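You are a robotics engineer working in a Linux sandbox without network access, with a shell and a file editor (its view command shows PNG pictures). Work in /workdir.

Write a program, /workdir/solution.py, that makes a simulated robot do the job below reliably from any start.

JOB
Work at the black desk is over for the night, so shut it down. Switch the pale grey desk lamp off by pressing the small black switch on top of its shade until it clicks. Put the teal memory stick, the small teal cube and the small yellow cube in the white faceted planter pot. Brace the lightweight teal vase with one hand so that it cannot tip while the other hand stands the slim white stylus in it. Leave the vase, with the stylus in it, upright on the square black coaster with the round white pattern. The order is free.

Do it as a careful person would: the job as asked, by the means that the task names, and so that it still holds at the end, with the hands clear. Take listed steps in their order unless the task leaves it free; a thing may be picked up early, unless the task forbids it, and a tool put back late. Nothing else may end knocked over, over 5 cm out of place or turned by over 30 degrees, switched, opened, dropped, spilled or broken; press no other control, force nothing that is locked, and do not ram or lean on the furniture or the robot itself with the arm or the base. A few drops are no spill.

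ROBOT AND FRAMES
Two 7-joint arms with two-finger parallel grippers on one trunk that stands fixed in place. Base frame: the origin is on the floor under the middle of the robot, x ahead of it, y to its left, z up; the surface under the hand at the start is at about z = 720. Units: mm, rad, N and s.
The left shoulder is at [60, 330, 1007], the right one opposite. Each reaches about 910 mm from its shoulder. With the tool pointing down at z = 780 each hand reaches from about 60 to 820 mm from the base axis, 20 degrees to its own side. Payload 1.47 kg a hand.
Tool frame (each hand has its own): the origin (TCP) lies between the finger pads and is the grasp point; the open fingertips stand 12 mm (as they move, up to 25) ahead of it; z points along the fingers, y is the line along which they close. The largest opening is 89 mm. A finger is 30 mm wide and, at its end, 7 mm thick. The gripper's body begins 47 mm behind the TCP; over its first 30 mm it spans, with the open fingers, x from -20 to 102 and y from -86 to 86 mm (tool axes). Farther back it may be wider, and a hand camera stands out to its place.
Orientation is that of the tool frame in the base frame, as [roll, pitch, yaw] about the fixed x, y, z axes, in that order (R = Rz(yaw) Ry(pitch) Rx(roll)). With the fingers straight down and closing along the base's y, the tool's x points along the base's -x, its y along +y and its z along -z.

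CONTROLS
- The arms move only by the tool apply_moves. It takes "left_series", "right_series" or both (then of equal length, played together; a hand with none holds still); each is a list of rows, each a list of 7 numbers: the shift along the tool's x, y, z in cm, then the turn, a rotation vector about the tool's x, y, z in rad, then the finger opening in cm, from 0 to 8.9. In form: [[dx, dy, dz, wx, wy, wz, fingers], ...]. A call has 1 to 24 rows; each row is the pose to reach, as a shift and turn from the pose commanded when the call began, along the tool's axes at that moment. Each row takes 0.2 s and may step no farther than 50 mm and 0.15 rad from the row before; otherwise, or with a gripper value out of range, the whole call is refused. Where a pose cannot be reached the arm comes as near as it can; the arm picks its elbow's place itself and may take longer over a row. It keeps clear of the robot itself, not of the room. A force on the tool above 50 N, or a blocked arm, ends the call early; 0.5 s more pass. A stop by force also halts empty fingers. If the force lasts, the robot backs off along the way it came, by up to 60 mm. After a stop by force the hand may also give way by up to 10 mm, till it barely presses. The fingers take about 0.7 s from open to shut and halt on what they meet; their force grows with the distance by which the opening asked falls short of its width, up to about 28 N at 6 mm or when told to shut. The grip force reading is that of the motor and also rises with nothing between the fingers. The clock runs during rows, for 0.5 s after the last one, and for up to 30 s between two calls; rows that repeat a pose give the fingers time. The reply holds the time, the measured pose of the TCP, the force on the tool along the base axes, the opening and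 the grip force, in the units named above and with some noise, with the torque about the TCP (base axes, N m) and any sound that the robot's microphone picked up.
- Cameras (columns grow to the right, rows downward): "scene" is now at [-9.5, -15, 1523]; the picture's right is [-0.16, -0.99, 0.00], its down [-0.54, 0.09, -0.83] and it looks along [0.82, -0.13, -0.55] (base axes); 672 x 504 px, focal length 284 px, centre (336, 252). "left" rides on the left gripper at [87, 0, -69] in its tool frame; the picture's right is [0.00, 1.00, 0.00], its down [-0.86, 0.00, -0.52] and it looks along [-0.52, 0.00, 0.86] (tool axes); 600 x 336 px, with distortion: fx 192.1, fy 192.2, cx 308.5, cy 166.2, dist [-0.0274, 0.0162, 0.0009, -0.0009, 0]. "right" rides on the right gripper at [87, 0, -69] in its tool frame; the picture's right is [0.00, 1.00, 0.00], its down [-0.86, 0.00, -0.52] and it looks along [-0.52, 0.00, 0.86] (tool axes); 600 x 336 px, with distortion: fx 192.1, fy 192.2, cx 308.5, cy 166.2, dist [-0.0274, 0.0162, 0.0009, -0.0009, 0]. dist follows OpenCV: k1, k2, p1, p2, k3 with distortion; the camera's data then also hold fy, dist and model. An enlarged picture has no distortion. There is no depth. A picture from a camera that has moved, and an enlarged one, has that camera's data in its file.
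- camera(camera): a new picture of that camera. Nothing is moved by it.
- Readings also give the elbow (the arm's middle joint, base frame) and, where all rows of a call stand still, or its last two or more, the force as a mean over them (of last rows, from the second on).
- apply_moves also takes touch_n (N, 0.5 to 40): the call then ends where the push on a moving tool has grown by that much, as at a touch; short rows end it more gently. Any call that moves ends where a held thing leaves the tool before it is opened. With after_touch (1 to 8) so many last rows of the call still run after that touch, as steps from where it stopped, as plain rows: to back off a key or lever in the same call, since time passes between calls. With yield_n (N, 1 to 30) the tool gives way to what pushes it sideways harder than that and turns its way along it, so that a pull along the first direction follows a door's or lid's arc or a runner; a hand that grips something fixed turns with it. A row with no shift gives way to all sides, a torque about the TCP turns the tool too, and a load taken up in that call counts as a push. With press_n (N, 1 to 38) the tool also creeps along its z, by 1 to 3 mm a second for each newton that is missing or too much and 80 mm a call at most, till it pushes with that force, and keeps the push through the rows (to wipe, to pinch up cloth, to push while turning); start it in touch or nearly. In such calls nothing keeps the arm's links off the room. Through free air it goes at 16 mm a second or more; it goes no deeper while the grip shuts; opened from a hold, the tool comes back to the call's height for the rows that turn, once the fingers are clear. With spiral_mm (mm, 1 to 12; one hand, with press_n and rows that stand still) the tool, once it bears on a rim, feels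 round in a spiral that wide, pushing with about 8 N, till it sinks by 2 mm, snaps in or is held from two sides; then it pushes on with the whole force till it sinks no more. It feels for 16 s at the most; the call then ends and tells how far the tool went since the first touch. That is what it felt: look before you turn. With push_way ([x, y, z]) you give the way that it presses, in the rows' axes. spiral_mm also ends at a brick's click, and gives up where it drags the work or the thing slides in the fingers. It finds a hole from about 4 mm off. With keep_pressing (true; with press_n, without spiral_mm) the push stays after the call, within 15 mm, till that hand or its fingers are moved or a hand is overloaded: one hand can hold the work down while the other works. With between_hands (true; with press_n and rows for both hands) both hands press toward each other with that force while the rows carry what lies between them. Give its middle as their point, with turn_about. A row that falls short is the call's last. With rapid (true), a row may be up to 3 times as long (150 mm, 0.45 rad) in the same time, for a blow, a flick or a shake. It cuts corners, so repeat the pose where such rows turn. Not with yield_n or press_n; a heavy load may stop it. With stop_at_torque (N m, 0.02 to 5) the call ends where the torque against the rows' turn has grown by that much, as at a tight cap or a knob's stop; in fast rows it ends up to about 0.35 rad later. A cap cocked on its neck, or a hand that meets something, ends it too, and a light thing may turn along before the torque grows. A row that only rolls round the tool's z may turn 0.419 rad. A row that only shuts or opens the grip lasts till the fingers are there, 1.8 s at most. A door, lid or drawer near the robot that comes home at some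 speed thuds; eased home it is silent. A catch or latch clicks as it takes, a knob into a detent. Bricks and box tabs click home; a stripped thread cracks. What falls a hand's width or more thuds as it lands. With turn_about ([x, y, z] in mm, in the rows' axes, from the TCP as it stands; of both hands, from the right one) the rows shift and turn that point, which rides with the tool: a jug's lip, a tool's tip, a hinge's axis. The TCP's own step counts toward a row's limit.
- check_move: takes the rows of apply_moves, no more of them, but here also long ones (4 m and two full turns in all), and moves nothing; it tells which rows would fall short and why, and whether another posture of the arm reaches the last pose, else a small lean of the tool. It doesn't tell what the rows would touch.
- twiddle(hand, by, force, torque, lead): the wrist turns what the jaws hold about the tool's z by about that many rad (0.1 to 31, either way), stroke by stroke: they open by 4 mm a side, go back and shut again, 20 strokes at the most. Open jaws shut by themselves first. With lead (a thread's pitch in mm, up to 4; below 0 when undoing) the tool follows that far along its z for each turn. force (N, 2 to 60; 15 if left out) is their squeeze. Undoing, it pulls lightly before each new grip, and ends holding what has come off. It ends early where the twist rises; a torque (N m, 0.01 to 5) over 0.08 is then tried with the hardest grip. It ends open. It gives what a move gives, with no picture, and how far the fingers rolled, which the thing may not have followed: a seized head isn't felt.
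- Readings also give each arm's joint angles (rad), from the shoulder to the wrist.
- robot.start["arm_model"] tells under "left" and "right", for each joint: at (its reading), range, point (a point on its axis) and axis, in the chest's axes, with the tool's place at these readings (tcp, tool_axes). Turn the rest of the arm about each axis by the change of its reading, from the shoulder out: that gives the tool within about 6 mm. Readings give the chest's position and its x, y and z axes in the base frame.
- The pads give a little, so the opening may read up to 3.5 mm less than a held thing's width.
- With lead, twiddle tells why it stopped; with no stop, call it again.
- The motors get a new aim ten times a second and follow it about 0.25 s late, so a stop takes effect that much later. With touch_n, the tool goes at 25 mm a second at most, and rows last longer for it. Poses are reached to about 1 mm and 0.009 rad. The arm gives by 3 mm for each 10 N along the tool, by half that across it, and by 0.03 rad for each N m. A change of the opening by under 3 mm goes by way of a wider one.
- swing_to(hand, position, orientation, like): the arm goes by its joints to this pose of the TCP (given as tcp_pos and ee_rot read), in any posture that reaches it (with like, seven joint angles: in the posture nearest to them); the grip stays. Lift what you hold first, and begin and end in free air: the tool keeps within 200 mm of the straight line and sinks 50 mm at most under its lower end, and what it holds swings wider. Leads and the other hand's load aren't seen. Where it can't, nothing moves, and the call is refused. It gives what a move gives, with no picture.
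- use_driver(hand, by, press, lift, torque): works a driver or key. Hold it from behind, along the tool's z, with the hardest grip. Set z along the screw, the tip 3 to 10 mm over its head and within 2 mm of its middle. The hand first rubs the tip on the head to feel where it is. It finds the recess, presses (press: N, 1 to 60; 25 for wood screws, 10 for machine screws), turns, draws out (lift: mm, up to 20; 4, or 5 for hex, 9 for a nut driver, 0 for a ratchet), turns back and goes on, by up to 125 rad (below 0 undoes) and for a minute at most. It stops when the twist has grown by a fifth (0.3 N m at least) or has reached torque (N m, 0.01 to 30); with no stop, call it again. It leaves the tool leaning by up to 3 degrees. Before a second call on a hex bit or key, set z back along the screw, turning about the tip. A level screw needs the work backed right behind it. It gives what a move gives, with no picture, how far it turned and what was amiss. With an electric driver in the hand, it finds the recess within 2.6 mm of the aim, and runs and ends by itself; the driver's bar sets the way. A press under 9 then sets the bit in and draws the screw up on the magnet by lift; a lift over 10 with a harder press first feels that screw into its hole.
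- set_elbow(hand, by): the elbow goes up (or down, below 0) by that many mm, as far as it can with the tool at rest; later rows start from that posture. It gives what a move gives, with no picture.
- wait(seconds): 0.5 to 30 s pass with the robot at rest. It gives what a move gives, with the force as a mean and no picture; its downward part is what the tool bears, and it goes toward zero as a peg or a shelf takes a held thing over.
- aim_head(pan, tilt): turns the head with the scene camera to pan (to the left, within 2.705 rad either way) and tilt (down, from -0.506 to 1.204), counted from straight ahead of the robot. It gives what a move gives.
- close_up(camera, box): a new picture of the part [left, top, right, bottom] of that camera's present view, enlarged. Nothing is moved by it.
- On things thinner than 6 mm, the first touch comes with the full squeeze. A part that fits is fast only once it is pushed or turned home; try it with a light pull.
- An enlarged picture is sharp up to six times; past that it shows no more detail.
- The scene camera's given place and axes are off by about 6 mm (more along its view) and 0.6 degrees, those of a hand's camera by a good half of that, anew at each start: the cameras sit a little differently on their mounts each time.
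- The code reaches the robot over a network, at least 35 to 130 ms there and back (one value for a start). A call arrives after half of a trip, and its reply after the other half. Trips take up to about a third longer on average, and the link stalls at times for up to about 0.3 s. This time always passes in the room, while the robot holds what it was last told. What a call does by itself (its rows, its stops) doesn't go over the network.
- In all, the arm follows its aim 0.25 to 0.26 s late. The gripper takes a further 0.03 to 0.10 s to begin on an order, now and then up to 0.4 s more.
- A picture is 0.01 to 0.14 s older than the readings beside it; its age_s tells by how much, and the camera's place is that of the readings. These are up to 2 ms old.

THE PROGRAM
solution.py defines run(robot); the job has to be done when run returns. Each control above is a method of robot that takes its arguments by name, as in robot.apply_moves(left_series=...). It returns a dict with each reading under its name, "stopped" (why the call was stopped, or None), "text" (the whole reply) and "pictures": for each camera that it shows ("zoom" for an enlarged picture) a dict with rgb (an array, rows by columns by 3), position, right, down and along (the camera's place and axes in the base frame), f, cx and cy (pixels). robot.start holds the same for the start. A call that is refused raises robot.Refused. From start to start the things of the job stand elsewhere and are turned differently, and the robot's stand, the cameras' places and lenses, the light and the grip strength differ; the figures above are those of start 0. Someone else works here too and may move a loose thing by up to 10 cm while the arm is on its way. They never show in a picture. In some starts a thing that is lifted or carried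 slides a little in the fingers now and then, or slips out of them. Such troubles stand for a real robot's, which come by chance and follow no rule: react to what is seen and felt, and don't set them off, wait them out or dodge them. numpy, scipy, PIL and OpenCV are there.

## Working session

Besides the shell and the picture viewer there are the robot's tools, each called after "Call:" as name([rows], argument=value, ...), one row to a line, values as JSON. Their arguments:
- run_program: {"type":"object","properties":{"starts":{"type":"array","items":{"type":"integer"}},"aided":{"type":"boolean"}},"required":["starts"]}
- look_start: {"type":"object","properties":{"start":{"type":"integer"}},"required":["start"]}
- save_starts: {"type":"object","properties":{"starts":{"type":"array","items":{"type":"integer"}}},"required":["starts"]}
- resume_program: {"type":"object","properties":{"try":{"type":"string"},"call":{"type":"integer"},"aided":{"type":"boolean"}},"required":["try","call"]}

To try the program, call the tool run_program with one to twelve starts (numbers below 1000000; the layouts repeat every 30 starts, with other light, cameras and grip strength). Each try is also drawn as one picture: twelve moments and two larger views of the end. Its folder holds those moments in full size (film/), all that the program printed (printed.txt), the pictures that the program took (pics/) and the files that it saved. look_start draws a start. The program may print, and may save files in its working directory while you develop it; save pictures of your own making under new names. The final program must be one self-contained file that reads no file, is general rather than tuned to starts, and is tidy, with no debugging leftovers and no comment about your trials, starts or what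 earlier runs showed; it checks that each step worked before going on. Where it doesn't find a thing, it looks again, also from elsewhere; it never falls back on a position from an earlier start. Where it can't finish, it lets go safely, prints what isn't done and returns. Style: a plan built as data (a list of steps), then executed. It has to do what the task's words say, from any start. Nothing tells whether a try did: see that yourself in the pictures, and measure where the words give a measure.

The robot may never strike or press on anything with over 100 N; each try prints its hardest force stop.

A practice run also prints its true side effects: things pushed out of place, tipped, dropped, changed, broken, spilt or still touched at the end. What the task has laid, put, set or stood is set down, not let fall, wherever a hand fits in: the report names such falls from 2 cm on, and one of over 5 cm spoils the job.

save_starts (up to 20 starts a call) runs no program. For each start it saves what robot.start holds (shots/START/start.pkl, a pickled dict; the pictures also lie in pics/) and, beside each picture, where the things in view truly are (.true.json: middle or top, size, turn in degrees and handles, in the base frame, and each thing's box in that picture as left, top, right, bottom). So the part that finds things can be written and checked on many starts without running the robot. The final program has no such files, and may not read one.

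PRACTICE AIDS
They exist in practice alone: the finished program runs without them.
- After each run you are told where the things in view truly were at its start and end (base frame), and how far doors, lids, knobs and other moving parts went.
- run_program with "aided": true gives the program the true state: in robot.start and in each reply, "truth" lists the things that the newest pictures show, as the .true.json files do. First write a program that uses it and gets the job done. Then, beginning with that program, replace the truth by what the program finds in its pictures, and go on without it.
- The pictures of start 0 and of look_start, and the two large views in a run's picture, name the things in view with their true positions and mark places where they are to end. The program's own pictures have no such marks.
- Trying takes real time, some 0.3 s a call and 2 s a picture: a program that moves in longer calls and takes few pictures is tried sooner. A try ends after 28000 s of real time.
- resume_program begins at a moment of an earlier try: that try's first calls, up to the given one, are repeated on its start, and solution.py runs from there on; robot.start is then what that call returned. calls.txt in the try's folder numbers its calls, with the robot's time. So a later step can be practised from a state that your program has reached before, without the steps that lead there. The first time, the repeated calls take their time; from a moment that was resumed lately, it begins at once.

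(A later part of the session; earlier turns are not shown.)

Call:
run_program(starts=[180,183,185,186,187,189,191,192,194,195,196,201])

```text
start 180: the program ran to its end; ended at 342 s after 130 calls; force stops 0; side effects: none; picture: runs/026_start180/film.png
truly, at the start (base frame, mm): memory stick middle [425.0, -111.0, 724.0], turned -102.0 degrees; printed planter middle [654.0, -98.0, 752.0], turned 104.0 degrees; test cube middle [302.0, -164.0, 731.0], turned -117.0 degrees; test cube middle [539.0, -99.0, 731.0], turned -95.0 degrees; printed vase middle [551.0, -315.0, 780.0], turned -164.0 degrees; stylus middle [407.0, -230.0, 724.0], turned 81.0 degrees; coaster middle [640.0, -210.0, 722.0], turned -90.0 degrees; nozzle box middle [398.0, -575.0, 1074.0], turned -86.0 degrees; masking tape roll middle [525.0, -615.0, 1080.0], turned -90.0 degrees
truly, at the end (base frame, mm): memory stick middle [644.0, -106.0, 749.0], turned -134.0 degrees; printed planter middle [653.0, -98.0, 752.0], turned 104.0 degrees; test cube middle [658.0, -83.0, 757.0], turned -123.0 degrees; printed vase middle [641.0, -212.0, 784.0], turned -125.0 degrees; stylus middle [645.0, -216.0, 811.0], turned 146.0 degrees; coaster middle [640.0, -210.0, 722.0], turned -90.0 degrees; nozzle box middle [398.0, -575.0, 1074.0], turned -86.0 degrees; mouse middle [462.0, 211.0, 745.0], turned -104.0 degrees; snack wrapper middle [410.0, 470.0, 723.0]; magnet clip middle [612.0, 262.0, 818.0], turned -102.0 degrees; masking tape roll middle [525.0, -615.0, 1080.0], turned -90.0 degrees; laptop middle [653.0, 156.0, 949.0], turned -102.0 degrees; mouse pad middle [450.0, 163.0, 721.0], turned -101.0 degrees; magnet clip middle [574.0, 83.0, 818.0],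 turned -102.0 degrees
truly, parts that move: desk lamp head turns from -25 (shut) to 30 (open) degrees: 28 at the start, 28 to 28.1 on the way, 28.1 at the end; filament printer print head slides from 0 (shut) to 200 (open) mm: 0.2 at the start, 0.2 to 0.2 on the way, 0.2 at the end; desk lamp switch slides from 0 (shut) to 2 (open) mm: -0 at the start, -0 to 0.8 on the way, -0 at the end; desk lamp arm turns from -40 (shut) to 10 (open) degrees: -25 at the start, -25.4 to -25 on the way, -25.4 at the end; powered speaker volume dial turns from 0 (shut) to 210 (open) degrees: 0 at the start, 0 to 0 on the way, 0 at the end; desk down button slides from 0 (shut) to 2 (open) mm: -0 at the start, -0 to -0 on the way, -0 at the end; desk up button slides from 0 (shut) to 2 (open) mm: -0 at the start, -0 to -0 on the way, -0 at the end; game console power button slides from 0 (shut) to 2 (open) mm: -0 at the start, -0 to -0 on the way, -0 at the end
The desk is shut down.

start 183: the program ran to its end; ended at 345 s after 129 calls; force stops 0; side effects: none; picture: runs/026_start183/film.png
truly, at the start (base frame, mm): memory stick middle [346.0, -4.0, 724.0], turned -132.0 degrees; printed planter middle [696.0, -102.0, 752.0], turned 93.0 degrees; test cube middle [379.0, -99.0, 731.0], turned -30.0 degrees; test cube middle [438.0, -146.0, 731.0], turned -144.0 degrees; printed vase middle [497.0, -325.0, 780.0], turned -170.0 degrees; stylus middle [321.0, -220.0, 724.0], turned 81.0 degrees; coaster middle [624.0, -224.0, 722.0], turned 162.0 degrees; nozzle box middle [398.0, -575.0, 1074.0], turned -86.0 degrees; masking tape roll middle [525.0, -615.0, 1080.0], turned -90.0 degrees
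truly, at the end (base frame, mm): printed planter middle [696.0, -102.0, 752.0], turned 93.0 degrees; test cube middle [712.0, -98.0, 757.0], turned -163.0 degrees; printed vase middle [627.0, -223.0, 784.0], turned 167.0 degrees; stylus middle [623.0, -227.0, 811.0], turned -136.0 degrees; coaster middle [624.0, -224.0, 722.0], turned 162.0 degrees; nozzle box middle [398.0, -575.0, 1074.0], turned -86.0 degrees; masking tape roll middle [525.0, -615.0, 1080.0], turned -90.0 degrees; desk up button middle [276.0, -264.0, 688.0], slid to -0.0 (shut 0.0, open 2.0); desk down button middle [276.0, -242.0, 688.0], slid to -0.0 (shut 0.0, open 2.0)
truly, parts that move: desk lamp head turns from -25 (shut) to 30 (open) degrees: 28 at the start, 28 to 28.1 on the way, 28.1 at the end; filament printer print head slides from 0 (shut) to 200 (open) mm: 0.2 at the start, 0.2 to 0.2 on the way, 0.2 at the end; desk lamp switch slides from 0 (shut) to 2 (open) mm: -0 at the start, -0 to 1.6 on the way, -0 at the end; desk lamp arm turns from -40 (shut) to 10 (open) degrees: -25 at the start, -25.1 to -25 on the way, -25.1 at the end; powered speaker volume dial turns from 0 (shut) to 210 (open) degrees: 0 at the start, 0 to 0 on the way, 0 at the end; desk up button slides from 0 (shut) to 2 (open) mm: -0 at the start, -0 to -0 on the way, -0 at the end; desk down button slides from 0 (shut) to 2 (open) mm: -0 at the start, -0 to -0 on the way, -0 at the end; game console power button slides from 0 (shut) to 2 (open) mm: -0 at the start, -0 to -0 on the way, -0 at the end
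The desk is shut down.

start 185: the program ran to its end; ended at 462 s after 170 calls; force stops 0; side effects: none; picture: runs/026_start185/film.png
truly, at the start (base frame, mm): memory stick middle [358.0, -89.0, 724.0], turned 39.0 degrees; printed planter middle [557.0, -100.0, 752.0], turned -37.0 degrees; test cube middle [307.0, -151.0, 731.0], turned 168.0 degrees; test cube middle [313.0, -211.0, 731.0], turned -51.0 degrees; printed vase middle [457.0, -283.0, 780.0], turned 31.0 degrees; stylus middle [502.0, -211.0, 724.0], turned -180.0 degrees; coaster middle [640.0, -210.0, 722.0], turned -90.0 degrees; nozzle box middle [398.0, -575.0, 1074.0], turned -86.0 degrees; masking tape roll middle [525.0, -615.0, 1080.0], turned -90.0 degrees
truly, at the end (base frame, mm): memory stick middle [557.0, -97.0, 772.0], turned 140.0 degrees; printed planter middle [557.0, -100.0, 752.0], turned -37.0 degrees; test cube middle [558.0, -96.0, 757.0], turned 126.0 degrees; printed vase middle [642.0, -208.0, 784.0], turned 70.0 degrees; stylus middle [646.0, -212.0, 811.0], turned 128.0 degrees; coaster middle [640.0, -210.0, 722.0], turned -90.0 degrees; masking tape roll middle [525.0, -615.0, 1080.0], turned -90.0 degrees; mouse middle [462.0, 211.0, 745.0], turned -104.0 degrees; snack wrapper middle [410.0, 470.0, 723.0]; magnet clip middle [612.0, 262.0, 818.0], turned -102.0 degrees; desk up button middle [276.0, -264.0, 688.0], slid to -0.0 (shut 0.0, open 2.0); desk down button middle [276.0, -242.0, 688.0], slid to -0.0 (shut 0.0, open 2.0); laptop middle [653.0, 156.0, 949.0], turned -102.0 degrees; mouse pad middle [450.0, 163.0, 721.0], turned -101.0 degrees; magnet clip middle [574.0, 83.0, 818.0], turned -102.0 degrees
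truly, parts that move: desk lamp head turns from -25 (shut) to 30 (open) degrees: 28 at the start, 28 to 28 on the way, 28 at the end; filament printer print head slides from 0 (shut) to 200 (open) mm: 0.2 at the start, 0.2 to 0.2 on the way, 0.2 at the end; desk lamp switch slides from 0 (shut) to 2 (open) mm: -0 at the start, -0 to 1.3 on the way, -0 at the end; desk lamp arm turns from -40 (shut) to 10 (open) degrees: -25 at the start, -25 to -25 on the way, -25 at the end; powered speaker volume dial turns from 0 (shut) to 210 (open) degrees: 0 at the start, 0 to 0 on the way, 0 at the end; desk down button slides from 0 (shut) to 2 (open) mm: -0 at the start, -0 to -0 on the way, -0 at the end; desk up button slides from 0 (shut) to 2 (open) mm: -0 at the start, -0 to -0 on the way, -0 at the end; game console power button slides from 0 (shut) to 2 (open) mm: -0 at the start, -0 to -0 on the way, -0 at the end
Setback: the stylus is not to be seen where it was.
Setback: not to be found: stylus.
The desk is shut down.

start 186: the program ran to its end; ended at 336 s after 131 calls; force stops 0; side effects: none; picture: runs/026_start186/film.png
truly, at the start (base frame, mm): memory stick middle [413.0, 98.0, 724.0], turned -15.0 degrees; printed planter middle [521.0, -106.0, 752.0], turned -93.0 degrees; test cube middle [348.0, 25.0, 733.0], turned 105.0 degrees; test cube middle [404.0, -140.0, 731.0], turned -13.0 degrees; printed vase middle [510.0, -228.0, 780.0], turned 136.0 degrees; stylus middle [338.0, -223.0, 729.0], turned -86.0 degrees; coaster middle [640.0, -110.0, 722.0], turned -90.0 degrees; nozzle box middle [398.0, -475.0, 1074.0], turned -86.0 degrees; masking tape roll middle [525.0, -515.0, 1080.0], turned -90.0 degrees;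 laptop middle [653.0, 256.0, 949.0], turned -102.0 degrees
truly, at the end (base frame, mm): memory stick middle [521.0, -103.0, 772.0], turned -20.0 degrees; printed planter middle [521.0, -105.0, 752.0], turned -94.0 degrees; test cube middle [520.0, -105.0, 757.0], turned -70.0 degrees; printed vase middle [641.0, -113.0, 784.0], turned 117.0 degrees; stylus middle [644.0, -117.0, 811.0], turned 95.0 degrees; coaster middle [640.0, -110.0, 722.0], turned -90.0 degrees; nozzle box middle [398.0, -475.0, 1074.0], turned -86.0 degrees; masking tape roll middle [525.0, -515.0, 1080.0], turned -90.0 degrees; mouse middle [462.0, 311.0, 745.0], turned -104.0 degrees; laptop middle [653.0, 256.0, 949.0], turned -102.0 degrees; mouse pad middle [450.0, 263.0, 721.0], turned -101.0 degrees; magnet clip middle [612.0, 362.0, 818.0], turned -102.0 degrees; magnet clip middle [574.0, 183.0, 818.0], turned -102.0 degrees; snack wrapper middle [410.0, 570.0, 723.0]; laptop stand middle [673.0, 252.0, 869.0], turned -102.0 degrees; laptop lid middle [758.0, 234.0, 1131.0], turned to 113.0 degrees (shut 0.0, open 130.0)
truly, parts that move: desk lamp head turns from -25 (shut) to 30 (open) degrees: 28 at the start, 28 to 28 on the way, 28 at the end; filament printer print head slides from 0 (shut) to 200 (open) mm: 0.2 at the start, 0.2 to 0.2 on the way, 0.2 at the end; desk lamp arm turns from -40 (shut) to 10 (open) degrees: -25 at the start, -25.2 to -25 on the way, -25.2 at the end; desk lamp switch slides from 0 (shut) to 2 (open) mm: -0 at the start, -0 to 1.5 on the way, -0 at the end; powered speaker volume dial turns from 0 (shut) to 210 (open) degrees: 0 at the start, 0 to 0 on the way, 0 at the end; desk down button slides from 0 (shut) to 2 (open) mm: -0 at the start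, -0 to -0 on the way, -0 at the end; desk up button slides from 0 (shut) to 2 (open) mm: -0 at the start, -0 to -0 on the way, -0 at the end; game console power button slides from 0 (shut) to 2 (open) mm: -0 at the start, -0 to -0 on the way, -0 at the end
The desk is shut down.

start 187: the program ran to its end; ended at 385 s after 139 calls; force stops 0; side effects: none; picture: runs/026_start187/film.png
truly, at the start (base frame, mm): memory stick middle [348.0, -22.0, 724.0], turned -22.0 degrees; printed planter middle [489.0, -149.0, 752.0], turned -162.0 degrees; test cube middle [355.0, -93.0, 731.0], turned -28.0 degrees; test cube middle [293.0, 71.0, 731.0], turned -56.0 degrees; printed vase middle [392.0, -244.0, 780.0], turned -124.0 degrees; stylus middle [450.0, 32.0, 724.0], turned 94.0 degrees; coaster middle [634.0, -33.0, 722.0], turned 170.0 degrees; nozzle box middle [398.0, -475.0, 1074.0], turned -86.0 degrees; masking tape roll middle [525.0, -515.0, 1080.0], turned -90.0 degrees; laptop middle [653.0, 256.0, 949.0], turned -102.0 degrees
truly, at the end (base frame, mm): memory stick middle [489.0, -149.0, 772.0], turned -50.0 degrees; printed planter middle [489.0, -149.0, 752.0], turned -163.0 degrees; test cube middle [489.0, -149.0, 757.0], turned -70.0 degrees; printed vase middle [635.0, -31.0, 784.0], turned -26.0 degrees; stylus middle [638.0, -36.0, 811.0], turned -57.0 degrees; coaster middle [634.0, -33.0, 722.0], turned 170.0 degrees; nozzle box middle [398.0, -475.0, 1074.0], turned -86.0 degrees; masking tape roll middle [525.0, -515.0, 1080.0], turned -90.0 degrees; mouse middle [462.0, 311.0, 745.0], turned -104.0 degrees; laptop middle [653.0, 256.0, 949.0], turned -102.0 degrees; mouse pad middle [450.0, 263.0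, 721.0], turned -101.0 degrees; magnet clip middle [612.0, 362.0, 818.0], turned -102.0 degrees; magnet clip middle [574.0, 183.0, 818.0], turned -102.0 degrees; desk up button middle [276.0, -164.0, 688.0], slid to -0.0 (shut 0.0, open 2.0); desk down button middle [276.0, -142.0, 688.0], slid to -0.0 (shut 0.0, open 2.0); snack wrapper middle [410.0, 570.0, 723.0]
truly, parts that move: desk lamp head turns from -25 (shut) to 30 (open) degrees: 28 at the start, 28 to 28 on the way, 28 at the end; filament printer print head slides from 0 (shut) to 200 (open) mm: 0.2 at the start, 0.2 to 0.2 on the way, 0.2 at the end; desk lamp arm turns from -40 (shut) to 10 (open) degrees: -25 at the start, -25.2 to -25 on the way, -25.2 at the end; desk lamp switch slides from 0 (shut) to 2 (open) mm: -0 at the start, -0 to 1.4 on the way, -0 at the end; desk down button slides from 0 (shut) to 2 (open) mm: -0 at the start, -0 to -0 on the way, -0 at the end; desk up button slides from 0 (shut) to 2 (open) mm: -0 at the start, -0 to -0 on the way, -0 at the end; powered speaker volume dial turns from 0 (shut) to 210 (open) degrees: 0 at the start, 0 to 0 on the way, 0 at the end; game console power button slides from 0 (shut) to 2 (open) mm: -0 at the start, -0 to -0 on the way, -0 at the end
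Setback: apply_moves was refused: row 1 steps farther than a row can; nothing moved.
The desk is shut down.

start 189: the program ran to its end; ended at 356 s after 137 calls; force stops 0; side effects: none; picture: runs/026_start189/film.png
truly, at the start (base frame, mm): memory stick middle [339.0, -50.0, 724.0], turned 22.0 degrees; printed planter middle [453.0, -74.0, 752.0], turned -114.0 degrees; test cube middle [407.0, 9.0, 731.0], turned -49.0 degrees; test cube middle [265.0, -61.0, 731.0], turned 37.0 degrees; printed vase middle [437.0, -230.0, 780.0], turned -162.0 degrees; stylus middle [288.0, -224.0, 724.0], turned 123.0 degrees; coaster middle [594.0, -214.0, 722.0], turned -177.0 degrees; nozzle box middle [348.0, -525.0, 1074.0], turned -86.0 degrees; masking tape roll middle [475.0, -565.0, 1080.0], turned -90.0 degrees; laptop middle [603.0, 206.0, 949.0], turned -102.0 degrees; laptop lid middle [708.0, 184.0, 1131.0], turned to 113.0 degrees (shut 0.0, open 130.0); filament printer print head middle [709.0, -545.0, 1331.0], slid to 0.2 (shut 0.0, open 200.0)
truly, at the end (base frame, mm): memory stick middle [454.0, -73.0, 772.0], turned -40.0 degrees; printed planter middle [454.0, -75.0, 752.0], turned -115.0 degrees; test cube middle [454.0, -74.0, 757.0], turned 9.0 degrees; printed vase middle [598.0, -216.0, 784.0], turned -145.0 degrees; stylus middle [603.0, -211.0, 811.0], turned -157.0 degrees; coaster middle [594.0, -214.0, 722.0], turned -177.0 degrees; nozzle box middle [348.0, -525.0, 1074.0], turned -86.0 degrees; laptop middle [603.0, 206.0, 949.0], turned -102.0 degrees; magnet clip middle [562.0, 312.0, 818.0], turned -102.0 degrees; mouse middle [412.0, 261.0, 745.0], turned -104.0 degrees; mouse pad middle [400.0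, 213.0, 721.0], turned -101.0 degrees; magnet clip middle [524.0, 133.0, 818.0], turned -102.0 degrees; snack wrapper middle [360.0, 520.0, 723.0]; desk up button middle [226.0, -214.0, 688.0], slid to -0.0 (shut 0.0, open 2.0); desk down button middle [226.0, -192.0, 688.0], slid to -0.0 (shut 0.0, open 2.0); laptop lid middle [708.0, 184.0, 1131.0], turned to 113.0 degrees (shut 0.0, open 130.0)
truly, parts that move: laptop lid turns from 0 (shut) to 130 (open) degrees: 113 at the start, 113 to 113 on the way, 113 at the end; filament printer print head slides from 0 (shut) to 200 (open) mm: 0.2 at the start, 0.2 to 0.2 on the way, 0.2 at the end; desk lamp head turns from -25 (shut) to 30 (open) degrees: 28 at the start, 28 to 28 on the way, 28 at the end; desk lamp switch slides from 0 (shut) to 2 (open) mm: -0 at the start, -0 to 1.2 on the way, -0 at the end; desk lamp arm turns from -40 (shut) to 10 (open) degrees: -25 at the start, -25.2 to -25 on the way, -25.2 at the end; powered speaker volume dial turns from 0 (shut) to 210 (open) degrees: 0 at the start, 0 to 0 on the way, 0 at the end; desk down button slides from 0 (shut) to 2 (open) mm: -0 at the start, -0 to -0 on the way, -0 at the end; desk up button slides from 0 (shut) to 2 (open) mm: -0 at the start, -0 to -0 on the way, -0 at the end
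The desk is shut down.

start 191: the program ran to its end; ended at 376 s after 144 calls; force stops 0; side effects: none; picture: runs/026_start191/film.png
truly, at the start (base frame, mm): memory stick middle [411.0, -137.0, 724.0], turned -10.0 degrees; printed planter middle [576.0, -93.0, 752.0], turned -22.0 degrees; test cube middle [331.0, -29.0, 731.0], turned 11.0 degrees; test cube middle [404.0, -33.0, 731.0], turned 76.0 degrees; printed vase middle [536.0, -319.0, 780.0], turned -94.0 degrees; stylus middle [326.0, -259.0, 724.0], turned -131.0 degrees; coaster middle [640.0, -210.0, 722.0], turned -90.0 degrees; nozzle box middle [398.0, -575.0, 1074.0], turned -86.0 degrees; masking tape roll middle [525.0, -615.0, 1080.0], turned -90.0 degrees
truly, at the end (base frame, mm): memory stick middle [587.0, -95.0, 736.0], turned -103.0 degrees; printed planter middle [577.0, -93.0, 752.0], turned -23.0 degrees; test cube middle [577.0, -71.0, 756.0], turned -90.0 degrees; printed vase middle [638.0, -214.0, 784.0], turned -55.0 degrees; stylus middle [643.0, -217.0, 811.0], turned -34.0 degrees; coaster middle [640.0, -210.0, 722.0], turned -90.0 degrees; nozzle box middle [398.0, -575.0, 1074.0], turned -86.0 degrees; masking tape roll middle [525.0, -615.0, 1080.0], turned -90.0 degrees; mouse middle [462.0, 211.0, 745.0], turned -104.0 degrees; snack wrapper middle [410.0, 470.0, 723.0]; magnet clip middle [612.0, 262.0, 818.0], turned -102.0 degrees; desk up button middle [276.0, -264.0, 688.0], slid to -0.0 (shut 0.0, open 2.0); desk down button middle [276.0, -242.0, 688.0], slid to -0.0 (shut 0.0, open 2.0); laptop middle [653.0, 156.0, 949.0], turned -102.0 degrees; mouse pad middle [450.0, 163.0, 721.0], turned -101.0 degrees; magnet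 clip middle [574.0, 83.0, 818.0], turned -102.0 degrees
truly, parts that move: desk lamp head turns from -25 (shut) to 30 (open) degrees: 28 at the start, 28 to 28 on the way, 28 at the end; laptop lid turns from 0 (shut) to 130 (open) degrees: 113 at the start, 113 to 113 on the way, 113 at the end; filament printer print head slides from 0 (shut) to 200 (open) mm: 0.2 at the start, 0.2 to 0.2 on the way, 0.2 at the end; desk lamp switch slides from 0 (shut) to 2 (open) mm: -0 at the start, -0 to 1.3 on the way, -0 at the end; desk lamp arm turns from -40 (shut) to 10 (open) degrees: -25 at the start, -25.1 to -25 on the way, -25.1 at the end; desk down button slides from 0 (shut) to 2 (open) mm: -0 at the start, -0 to -0 on the way, -0 at the end; desk up button slides from 0 (shut) to 2 (open) mm: -0 at the start, -0 to -0 on the way, -0 at the end; powered speaker volume dial turns from 0 (shut) to 210 (open) degrees: 0 at the start, 0 to 0 on the way, 0 at the end
The desk is shut down.

start 192: the program ran to its end; ended at 358 s after 131 calls; force stops 0; side effects: none; picture: runs/026_start192/film.png
truly, at the start (base frame, mm): memory stick middle [434.0, -10.0, 724.0], turned -24.0 degrees; printed planter middle [559.0, -8.0, 752.0], turned -92.0 degrees; test cube middle [355.0, -55.0, 731.0], turned 178.0 degrees; test cube middle [436.0, 75.0, 731.0], turned -122.0 degrees; printed vase middle [496.0, -170.0, 780.0], turned 117.0 degrees; stylus middle [379.0, -259.0, 724.0], turned 31.0 degrees; coaster middle [640.0, -110.0, 722.0], turned -90.0 degrees; nozzle box middle [398.0, -475.0, 1074.0], turned -86.0 degrees; masking tape roll middle [525.0, -515.0, 1080.0], turned -90.0 degrees; laptop middle [653.0, 256.0, 949.0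], turned -102.0 degrees
truly, at the end (base frame, mm): memory stick middle [557.0, -5.0, 750.0], turned -39.0 degrees; printed planter middle [559.0, -8.0, 752.0], turned -92.0 degrees; test cube middle [571.0, -14.0, 735.0], turned -117.0 degrees; printed vase middle [644.0, -112.0, 784.0], turned 53.0 degrees; stylus middle [649.0, -107.0, 811.0], turned 51.0 degrees; coaster middle [640.0, -110.0, 722.0], turned -90.0 degrees; nozzle box middle [398.0, -475.0, 1074.0], turned -86.0 degrees; masking tape roll middle [525.0, -515.0, 1080.0], turned -90.0 degrees; mouse middle [462.0, 311.0, 745.0], turned -104.0 degrees; laptop middle [653.0, 256.0, 949.0], turned -102.0 degrees; mouse pad middle [450.0, 263.0, 721.0], turned -101.0 degrees; magnet clip middle [612.0, 362.0, 818.0], turned -102.0 degrees; magnet clip middle [574.0, 183.0, 818.0], turned -102.0 degrees; snack wrapper middle [410.0, 570.0, 723.0]; laptop stand middle [673.0, 252.0, 869.0], turned -102.0 degrees; laptop lid middle [758.0, 234.0, 1131.0], turned to 113.0 degrees (shut 0.0, open 130.0)
truly, parts that move: desk lamp head turns from -25 (shut) to 30 (open) degrees: 28 at the start, 28 to 28 on the way, 28 at the end; desk lamp arm turns from -40 (shut) to 10 (open) degrees: -25 at the start, -25.2 to -25 on the way, -25.2 at the end; filament printer print head slides from 0 (shut) to 200 (open) mm: 0.2 at the start, 0.2 to 0.2 on the way, 0.2 at the end; desk lamp switch slides from 0 (shut) to 2 (open) mm: -0 at the start, -0 to 1.4 on the way, -0 at the end; desk down button slides from 0 (shut) to 2 (open) mm: -0 at the start, -0 to -0 on the way, -0 at the end; desk up button slides from 0 (shut) to 2 (open) mm: -0 at the start, -0 to -0 on the way, -0 at the end; powered speaker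 volume dial turns from 0 (shut) to 210 (open) degrees: 0 at the start, 0 to 0 on the way, 0 at the end; game console power button slides from 0 (shut) to 2 (open) mm: -0 at the start, -0 to -0 on the way, -0 at the end
The desk is shut down.

start 194: the program ran to its end; ended at 355 s after 135 calls; force stops 0; side effects: none; picture: runs/026_start194/film.png
truly, at the start (base frame, mm): memory stick middle [405.0, -336.0, 724.0], turned -171.0 degrees; printed planter middle [578.0, -301.0, 752.0], turned -167.0 degrees; test cube middle [432.0, -247.0, 731.0], turned -88.0 degrees; test cube middle [314.0, -96.0, 731.0], turned 65.0 degrees; printed vase middle [471.0, -443.0, 780.0], turned -14.0 degrees; stylus middle [344.0, -490.0, 724.0], turned -67.0 degrees; coaster middle [640.0, -410.0, 722.0], turned -90.0 degrees
truly, at the end (base frame, mm): memory stick middle [597.0, -309.0, 748.0], turned 57.0 degrees; printed planter middle [578.0, -301.0, 752.0], turned -167.0 degrees; test cube middle [565.0, -292.0, 736.0], turned -124.0 degrees; test cube middle [584.0, -303.0, 736.0], turned 56.0 degrees; printed vase middle [643.0, -408.0, 784.0], turned -35.0 degrees; stylus middle [647.0, -412.0, 811.0], turned 119.0 degrees; coaster middle [640.0, -410.0, 722.0], turned -90.0 degrees
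truly, parts that move: desk lamp head turns from -25 (shut) to 30 (open) degrees: 28 at the start, 28 to 28 on the way, 28 at the end; filament printer print head slides from 0 (shut) to 200 (open) mm: 0.2 at the start, 0.2 to 0.2 on the way, 0.2 at the end; desk lamp switch slides from 0 (shut) to 2 (open) mm: -0 at the start, -0 to 1.1 on the way, -0 at the end; desk lamp arm turns from -40 (shut) to 10 (open) degrees: -25 at the start, -25 to -24.8 on the way, -24.8 at the end; desk down button slides from 0 (shut) to 2 (open) mm: -0 at the start, -0 to -0 on the way, -0 at the end; desk up button slides from 0 (shut) to 2 (open) mm: -0 at the start, -0 to -0 on the way, -0 at the end; powered speaker volume dial turns from 0 (shut) to 210 (open) degrees: 0 at the start, 0 to 0 on the way, 0 at the end; laptop power button slides from 0 (shut) to 2 (open) mm: -0 at the start, -0 to -0 on the way, -0 at the end
Setback: the stylus is not to be seen in the vase.
The desk is shut down.

start 195: the program ran to its end; ended at 348 s after 137 calls; force stops 0; side effects: none; picture: runs/026_start195/film.png
truly, at the start (base frame, mm): memory stick middle [366.0, 49.0, 724.0], turned 150.0 degrees; printed planter middle [528.0, -75.0, 752.0], turned -17.0 degrees; test cube middle [323.0, 2.0, 731.0], turned -29.0 degrees; test cube middle [292.0, -48.0, 731.0], turned -7.0 degrees; printed vase middle [471.0, -288.0, 780.0], turned 21.0 degrees; stylus middle [348.0, -192.0, 724.0], turned -122.0 degrees; coaster middle [611.0, -243.0, 722.0], turned 86.0 degrees; nozzle box middle [398.0, -525.0, 1074.0], turned -86.0 degrees; masking tape roll middle [525.0, -565.0, 1080.0], turned -90.0 degrees; laptop middle [653.0, 206.0, 949.0], turned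 -102.0 degrees
truly, at the end (base frame, mm): memory stick middle [527.0, -75.0, 772.0], turned 179.0 degrees; printed planter middle [528.0, -75.0, 752.0], turned -18.0 degrees; test cube middle [529.0, -74.0, 757.0], turned -39.0 degrees; printed vase middle [610.0, -242.0, 784.0], turned 43.0 degrees; stylus middle [613.0, -248.0, 811.0], turned -65.0 degrees; coaster middle [611.0, -243.0, 722.0], turned 86.0 degrees; nozzle box middle [398.0, -525.0, 1074.0], turned -86.0 degrees; masking tape roll middle [525.0, -565.0, 1080.0], turned -90.0 degrees; mouse middle [462.0, 261.0, 745.0], turned -104.0 degrees; laptop middle [653.0, 206.0, 949.0], turned -102.0 degrees; magnet clip middle [612.0, 312.0, 818.0], turned -102.0 degrees; mouse pad middle [450.0, 213.0, 721.0], turned -101.0 degrees; desk up button middle [276.0, -214.0, 688.0], slid to -0.0 (shut 0.0, open 2.0); snack wrapper middle [410.0, 520.0, 723.0]; magnet clip middle [574.0, 133.0, 818.0], turned -102.0 degrees; desk down button middle [276.0, -192.0, 688.0], slid to -0.0 (shut 0.0, open 2.0)
truly, parts that move: desk lamp head turns from -25 (shut) to 30 (open) degrees: 28 at the start, 28 to 28 on the way, 28 at the end; filament printer print head slides from 0 (shut) to 200 (open) mm: 0.2 at the start, 0.2 to 0.2 on the way, 0.2 at the end; desk lamp switch slides from 0 (shut) to 2 (open) mm: -0 at the start, -0 to 1.1 on the way, -0 at the end; desk lamp arm turns from -40 (shut) to 10 (open) degrees: -25 at the start, -25.1 to -25 on the way, -25.1 at the end; desk down button slides from 0 (shut) to 2 (open) mm: -0 at the start, -0 to -0 on the way, -0 at the end; desk up button slides from 0 (shut) to 2 (open) mm: -0 at the start, -0 to -0 on the way, -0 at the end; powered speaker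 volume dial turns from 0 (shut) to 210 (open) degrees: 0 at the start, 0 to 0 on the way, 0 at the end; game console power button slides from 0 (shut) to 2 (open) mm: -0 at the start, -0 to -0 on the way, -0 at the end
Setback: the stylus is not to be seen in the vase.
The desk is shut down.

start 196: the program ran to its end; ended at 662 s after 227 calls; force stops 1, the hardest at 50 N; side effects: stylus on the floor; picture: runs/026_start196/film.png
truly, at the start (base frame, mm): memory stick middle [393.0, -138.0, 724.0], turned 78.0 degrees; printed planter middle [561.0, -48.0, 752.0], turned -129.0 degrees; test cube middle [461.0, -108.0, 731.0], turned 113.0 degrees; test cube middle [463.0, 55.0, 731.0], turned 120.0 degrees; printed vase middle [621.0, -274.0, 780.0], turned 68.0 degrees; stylus middle [416.0, -295.0, 724.0], turned 155.0 degrees; coaster middle [640.0, -160.0, 722.0], turned -90.0 degrees; nozzle box middle [398.0, -525.0, 1074.0], turned -86.0 degrees; masking tape roll middle [525.0, -565.0, 1080.0], turned -90.0 degrees; laptop middle [653.0, 206.0, 949.0], turned -102.0 degrees
truly, at the end (base frame, mm): memory stick middle [563.0, -47.0, 772.0], turned 53.0 degrees; printed planter middle [561.0, -48.0, 752.0], turned -129.0 degrees; test cube middle [564.0, -42.0, 735.0], turned -23.0 degrees; test cube middle [564.0, -38.0, 757.0], turned 171.0 degrees; printed vase middle [641.0, -162.0, 784.0], turned 107.0 degrees; stylus middle [494.0, -405.0, 4.0], turned 155.0 degrees; coaster middle [640.0, -160.0, 722.0], turned -90.0 degrees; nozzle box middle [398.0, -525.0, 1074.0], turned -86.0 degrees; masking tape roll middle [525.0, -565.0, 1080.0], turned -90.0 degrees; desk up button middle [276.0, -214.0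, 688.0], slid to -0.0 (shut 0.0, open 2.0); desk down button middle [276.0, -192.0, 688.0], slid to -0.0 (shut 0.0, open 2.0); laptop middle [653.0, 206.0, 949.0], turned -102.0 degrees
truly, parts that move: desk lamp head turns from -25 (shut) to 30 (open) degrees: 28 at the start, 28 to 28 on the way, 28 at the end; filament printer print head slides from 0 (shut) to 200 (open) mm: 0.2 at the start, 0.2 to 0.2 on the way, 0.2 at the end; desk lamp switch slides from 0 (shut) to 2 (open) mm: -0 at the start, -0 to 1.4 on the way, -0 at the end; desk lamp arm turns from -40 (shut) to 10 (open) degrees: -25 at the start, -25.1 to -25 on the way, -25.1 at the end; desk down button slides from 0 (shut) to 2 (open) mm: -0 at the start, -0 to -0 on the way, -0 at the end; desk up button slides from 0 (shut) to 2 (open) mm: -0 at the start, -0 to -0 on the way, -0 at the end; powered speaker volume dial turns from 0 (shut) to 210 (open) degrees: 0 at the start, 0 to 0 on the way, 0 at the end; game console power button slides from 0 (shut) to 2 (open) mm: -0 at the start, -0 to -0 on the way, -0 at the end
Setback: the right fingers missed the stylus.
Setback: the right hand did not arrive: stopped in row 8 (right hand): the held thing left the tool; the commanded pose is now the
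Setback: not to be found: stylus.
Setback: not to be found: stylus.
Setback: not to be found: stylus.
Setback: not to be found: stylus.
Setback: not to be found: stylus.
Setback: not to be found: stylus.
Setback: not to be found: stylus.
Not done: stand the stylus in the braced vase.

start 201: the program ran to its end; ended at 415 s after 160 calls; force stops 0; side effects: none; picture: runs/026_start201/film.png
truly, at the start (base frame, mm): memory stick middle [411.0, -142.0, 724.0], turned 152.0 degrees; printed planter middle [520.0, -150.0, 752.0], turned -90.0 degrees; test cube middle [350.0, -5.0, 731.0], turned -121.0 degrees; test cube middle [412.0, 4.0, 731.0], turned -143.0 degrees; printed vase middle [466.0, -278.0, 780.0], turned 112.0 degrees; stylus middle [345.0, -170.0, 724.0], turned 99.0 degrees; coaster middle [638.0, -156.0, 722.0], turned -98.0 degrees; nozzle box middle [398.0, -575.0, 1074.0], turned -86.0 degrees; masking tape roll middle [525.0, -615.0, 1080.0], turned -90.0 degrees
truly, at the end (base frame, mm): memory stick middle [520.0, -148.0, 772.0], turned 110.0 degrees; printed planter middle [521.0, -149.0, 752.0], turned -91.0 degrees; test cube middle [522.0, -151.0, 757.0], turned -170.0 degrees; printed vase middle [641.0, -156.0, 784.0], turned 176.0 degrees; stylus middle [646.0, -155.0, 811.0], turned 18.0 degrees; coaster middle [638.0, -156.0, 722.0], turned -98.0 degrees; nozzle box middle [398.0, -575.0, 1074.0], turned -86.0 degrees; mouse middle [462.0, 211.0, 745.0], turned -104.0 degrees; snack wrapper middle [410.0, 470.0, 723.0]; magnet clip middle [612.0, 262.0, 818.0], turned -102.0 degrees; masking tape roll middle [525.0, -615.0, 1080.0], turned -90.0 degrees; laptop middle [653.0, 156.0,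 949.0], turned -102.0 degrees; mouse pad middle [450.0, 163.0, 721.0], turned -101.0 degrees; magnet clip middle [574.0, 83.0, 818.0], turned -102.0 degrees
truly, parts that move: desk lamp head turns from -25 (shut) to 30 (open) degrees: 28 at the start, 28 to 28 on the way, 28 at the end; filament printer print head slides from 0 (shut) to 200 (open) mm: 0.2 at the start, 0.2 to 0.2 on the way, 0.2 at the end; desk lamp switch slides from 0 (shut) to 2 (open) mm: -0 at the start, -0 to 1.5 on the way, -0 at the end; desk lamp arm turns from -40 (shut) to 10 (open) degrees: -25 at the start, -25.1 to -25 on the way, -25.1 at the end; powered speaker volume dial turns from 0 (shut) to 210 (open) degrees: 0 at the start, 0 to 0 on the way, 0 at the end; desk down button slides from 0 (shut) to 2 (open) mm: -0 at the start, -0 to -0 on the way, -0 at the end; desk up button slides from 0 (shut) to 2 (open) mm: -0 at the start, -0 to -0 on the way, -0 at the end; game console power button slides from 0 (shut) to 2 (open) mm: -0 at the start, -0 to -0 on the way, -0 at the end
Setback: the vase slides in the fingers.
Setback: the vase slides in the fingers.
The desk is shut down.
```

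```bash
cd /workdir; grep -n "== stand_stylus" -A62 runs/026_start196/log.txt | sed 's/q=\[[^]]*\]//' | cut -c1-420 | head -90
```

```text
109:== stand_stylus
110-== carry_vase [371. -95. 720.]
111-  [70] t=215.5 (28+46s) apply r12 [570.6, -234.7, 834.3] F=[0.0, -0.5, -0.1] w=24.7   
112-  [71] t=217.1 (0+4s) apply r1 [571.4, -235.0, 834.6] F=[-0.04, 0.1, 0.07] w=88.7   
113-  [72] camera right pic 23
114-       seek planter 0.12       seek vase 0.95    >> glance vase [621.0, -275.0] 0
115-  [73] t=219.9 (3+6s) apply r5 [620.1, -273.0, 810.2] F=[0.2, -0.3, -0.3] w=88.7   
116-  [74] t=221.2 (0+3s) apply r4 [618.0, -274.5, 787.0] F=[0.0, 0.3, 0.0] w=88.7   
117-  [75] t=222.7 (0+6s) apply r1 [618.1, -274.0, 787.5] F=[-0.33, 0.15, 1.61] w=81.8   
118-  [76] t=223.8 (0+4s) apply r3 [618.7, -274.0, 804.8] F=[0.0, 1.2, -0.8] w=81.8   
119-  [77] t=225.3 (0+4s) apply r4 [556.3, -229.4, 805.9] F=[0.6, 0.3, -1.1] w=81.8   
120-  [78] t=227.1 (0+5s) apply r6 [460.8, -165.8, 804.8] F=[-0.4, 0.2, -0.4] w=81.8   
121-  [79] t=228.8 (0+5s) apply r6 [368.2, -92.1, 803.5] F=[-0.1, 0.1, -0.7] w=81.8   
122-  [80] t=231.7 (0+12s) apply r12 [370.0, -92.3, 787.5] F=[-0.8, -0.5, 0.7] w=81.8  stopped in row 12 (right hand): the force on the tool changed by as much as was asked; the commanded pose now  
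123-  [81] t=232.7 (0+3s) apply r1 [368.9, -92.3, 787.7] F=[0.19, 0.0, 0.31] w=88.8   
124-  [82] t=235.2 (0+5s) apply r10 [319.5, -50.2, 837.2] F=[0.4, 0.0, 0.3] w=88.8   
125-== pick stylus  
126-  [83] t=244.4 (7+13s) apply r14 [432.7, -348.4, 976.7] F=[-0.4, -0.1, 0.4] w=26.6   
127-  [84] t=249.7 (0+12s) apply r24 [381.2, -276.8, 847.0] F=[0.6, 0.6, 0.4] w=26.6   
128-  [85] t=251.7 (0+4s) apply r7 [342.7, -264.5, 821.5] F=[0.0, -0.3, 1.1] w=26.6   
129-  [86] camera right pic 24
130-       seek vase 0.24       seek planter 0.53       seek stylus 0.99    >> glance stylus [419.0, -298.0] 155 lead y [1.0, 1.0, -0.0, 0.0, 6.0, 2.0, 0.0]
131-  [87] t=255.6 (3+7s) apply r4 [355.3, -269.0, 764.3] F=[-0.1, -0.4, -0.3] w=26.6   
132-  [88] t=257.4 (0+5s) apply r8 [358.6, -268.3, 752.7] F=[-0.1, 0.0, 1.1] w=26.6  stopped in row 7 (right hand): the force on the tool changed by as much as was asked; the commanded pose now l 
133-  [89] t=258.2 (0+5s) apply r1 [358.5, -269.5, 753.7] F=[0.0, -0.3, 0.4] w=26.6   
134-  [90] t=259.5 (0+3s) apply r1 [358.6, -269.4, 753.8] F=[0.2, -0.02, -0.15] w=13.6   
135-  [91] t=260.6 (0+4s) apply r4 [358.8, -268.8, 752.9] F=[0.6, 0.1, 0.5] w=13.6  stopped in row 3 (right hand): the force on the tool changed by as much as was asked; the commanded pose now l 
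136-  [92] t=261.4 (0+3s) apply r1 [358.7, -268.8, 753.9] F=[0.5, -0.8, 0.5] w=13.6   
137-  [93] t=262.5 (0+5s) apply r1 [359.6, -268.5, 755.0] F=[-0.48, -0.19, 3.72] w=0.0   
138-Setback: the right fingers missed the stylus.
139-== recover
140-  [94] t=263.9 (0+6s) apply r1 [359.7, -268.5, 755.5] F=[0.04, -0.09, 1.3] w=8.1   
141-  [95] t=265.7 (0+4s) apply r6 [344.9, -263.3, 836.9] F=[-0.7, 0.0, -0.1] w=8.1   
142-== park left
143-== park right
144-  [96] t=269.0 (2+6s) apply r6 [331.8, -331.5, 1049.2] F=[0.1, 0.1, 0.2] w=8.1   
145-  [97] close_up scene pic 25
146-       seek vase 0.98       seek planter 0.97       seek coaster 0.99       seek stylus 0.92       seek yellow cube 0.30       seek teal cube 0.32       seek memory stick 0.42    >> survey vase [373.0, -95.0] 0; planter [563.0, -49.0] 38; coaster [643.0, -162.0] 0; stylus [419.0, -296.0] 155 stowed ['memory stick', 'teal cube', 'yellow cube'] lead y [1.0, -0.0, -0.0, 0.0, 6.0, 2.0, 0.0]
147:== stand_stylus
148-== pick stylus  
149-  [98] t=286.8 (24+28s) apply r6 [343.3, -257.7, 821.8] F=[-0.1, 0.3, -0.2] w=26.9   
150-  [99] camera right pic 26
151-       seek vase 0.27       seek planter 0.55       seek stylus 0.99    >> glance stylus [421.0, -293.0] 155 lead y [1.0, -0.0, -0.0, 0.0, 6.0, 2.0, 0.0]
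152-  [100] t=291.0 (5+7s) apply r5 [358.9, -264.8, 763.6] F=[0.2, 0.5, -0.6] w=26.9   
153-  [101] t=292.9 (0+5s) apply r8 [359.2, -264.9, 752.7] F=[0.2, 0.1, -0.5] w=26.9  stopped in row 7 (right hand): the force on the tool changed by as much as was asked; the commanded pose now l 
154-  [102] t=293.6 (0+3s) apply r1 [359.2, -265.1, 753.8] F=[0.3, 0.8, -0.2] w=26.9   
155-  [103] t=294.6 (0+2s) apply r1 [359.0, -265.1, 753.7] F=[-0.08, 0.01, -0.06] w=13.9   
156-  [104] t=296.1 (0+5s) apply r4 [359.9, -263.6, 747.9] F=[0.1, 0.8, 0.7] w=13.9  stopped in row 4 (right hand): the force on the tool passed its limit at 50 N (the readings are from after the ['stops so far: 1, the hardest at 50 N']
157-  [105] t=296.9 (0+4s) apply r1 [359.8, -263.9, 748.8] F=[-0.5, 0.9, 0.2] w=13.9   ['stops so far: 1, the hardest at 50 N']
158-  [106] t=297.8 (0+4s) apply r1 [361.0, -264.0, 748.6] F=[-0.11, 0.26, -0.08] w=8.4   ['stops so far: 1, the hardest at 50 N']
159-  [107] t=299.1 (0+5s) apply r4 [358.3, -264.8, 783.5] F=[-0.5, -0.6, 0.1] w=8.4   ['stops so far: 1, the hardest at 50 N']
160-  [108] t=303.8 (5+12s) apply r18 [460.8, -275.0, 882.4] F=[0.5, -1.5, 0.4] w=0.0  stopped in row 8 (right hand): the held thing left the tool; the commanded pose is now the measured one ['heard: thud, thud', 'stops so far: 1, the hardest at 50 N']
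161-Setback: the right hand did not arrive: stopped in row 8 (right hand): the held thing left the tool; the commanded pose is now the measured one.
162-== recover
163-  [109] t=304.8 (0+4s) apply r1 [458.0, -275.4, 882.6] F=[-0.11, -0.13, -0.02] w=8.1   ['stops so far: 1, the hardest at 50 N']
164-  [110] t=306.6 (0+4s) apply r6 [482.2, -257.0, 960.6] F=[-1.2, 0.1, 0.0] w=8.1   ['stops so far: 1, the hardest at 50 N']
165-== park left
166-== park right
167-  [111] t=310.4 (2+7s) apply r9 [330.9, -330.4, 1231.8] F=[1.1, -0.4, 0.1] w=8.1   ['stops so far: 1, the hardest at 50 N']
168-  [112] close_up scene pic 27
169-       seek vase 0.98       seek planter 0.97       seek coaster 0.99       seek stylus 0.03       seek yellow cube 0.29       seek teal cube 0.31       seek memory stick 0.43    >> survey vase [373.0, -95.0] 0; planter [563.0, -50.0] 38; coaster [642.0, -162.0] 0 stowed ['memory stick', 'teal cube', 'yellow cube'] lead y [1.0, 1.0, -0.0, 0.0, 6.0, 2.0, 0.0]
170:== stand_stylus
171-  [113] t=322.9 (9+20s) apply r12 [610.0, -106.4, 928.3] F=[0.1, 0.8, -0.1] w=8.1   ['stops so far: 1, the hardest at 50 N']
172-  [114] camera right pic 28
173-       seek stylus 0.42    >> scan vase [373.0, -95.0] 0; planter [563.0, -50.0] 38; coaster [642.0, -162.0] 0
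174-  [115] t=328.1 (4+9s) apply r7 [490.7, -90.0, 892.3] F=[0.3, 0.9, -0.5] w=8.1   ['stops so far: 1, the hardest at 50 N']
175-  [116] camera right pic 29
176-       seek stylus 0.55    >> scan vase [373.0, -95.0] 0; planter [563.0, -50.0] 38; coaster [642.0, -162.0] 0
177-  [117] t=332.5 (3+8s) apply r5 [450.2, -265.2, 920.7] F=[0.7, -0.2, 0.0] w=8.1   ['stops so far: 1, the hardest at 50 N']
178-  [118] camera right pic 30
179-       seek stylus -0.29    >> scan vase [373.0, -95.0] 0; planter [563.0, -50.0] 38; coaster [642.0, -162.0] 0
180-  [119] t=337.7 (3+9s) apply r6 [552.5, -215.0, 920.1] F=[-0.4, 0.6, 0.3] w=8.1   ['stops so far: 1, the hardest at 50 N']
181-  [120] camera right pic 31
182-       seek stylus 0.07    >> scan vase [373.0, -95.0] 0; planter [563.0, -50.0] 38; coaster [642.0, -162.0] 0
183-  [121] t=343.2 (3+7s) apply r11 [322.9, 112.4, 919.9] F=[-0.7, -0.2, 0.2] w=8.1   ['stops so far: 1, the hardest at 50 N']
184-  [122] camera right pic 32
185-       seek stylus 0.37    >> scan vase [373.0, -95.0] 0; planter [563.0, -50.0] 38; coaster [642.0, -162.0] 0
186-Setback: not to be found: stylus.
187-== recover
188-  [123] t=347.1 (2+6s) apply r1 [323.4, 112.8, 919.8] F=[-0.02, -0.02, -0.02] w=15.9   ['stops so far: 1, the hardest at 50 N']
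189-  [124] t=348.9 (0+3s) apply r6 [305.0, 106.5, 1001.2] F=[-0.2, 0.2, 0.5] w=15.9   ['stops so far: 1, the hardest at 50 N']
190-== park left
191-== park right
192-  [125] t=353.1 (1+8s) apply r12 [327.8, -330.4, 1050.8] F=[0.0, 0.1, -0.1] w=15.9   ['stops so far: 1, the hardest at 50 N']
193-  [126] close_up scene pic 33
194-       seek vase 0.98       seek planter 0.97       seek coaster 0.99       seek stylus -0.01       seek yellow cube 0.30       seek teal cube 0.32       seek memory stick 0.43    >> survey vase [373.0, -95.0] 0; planter [563.0, -50.0] 38; coaster [643.0, -162.0] 1 stowed ['memory stick', 'teal cube', 'yellow cube'] lead y [1.0, -0.0, -0.0, 0.0, 6.0, 2.0, 0.0]
195-== carry_vase [ 643. -162.  724.]
196-  [127] t=374.1 (25+34s) apply r24 [335.0, -114.5, 915.4] F=[0.3, -0.8, 0.2] w=15.9   ['stops so far: 1, the hardest at 50 N']
197-  [128] t=377.3 (0+7s) apply r13 [341.8, -43.6, 850.2] F=[-0.1, -0.2, 1.0] w=15.9   ['stops so far: 1, the hardest at 50 N']
198-  [129] t=378.7 (0+3s) apply r1 [341.6, -43.4, 850.3] F=[-0.07, 0.1, -0.1] w=88.9   ['stops so far: 1, the hardest at 50 N']
```

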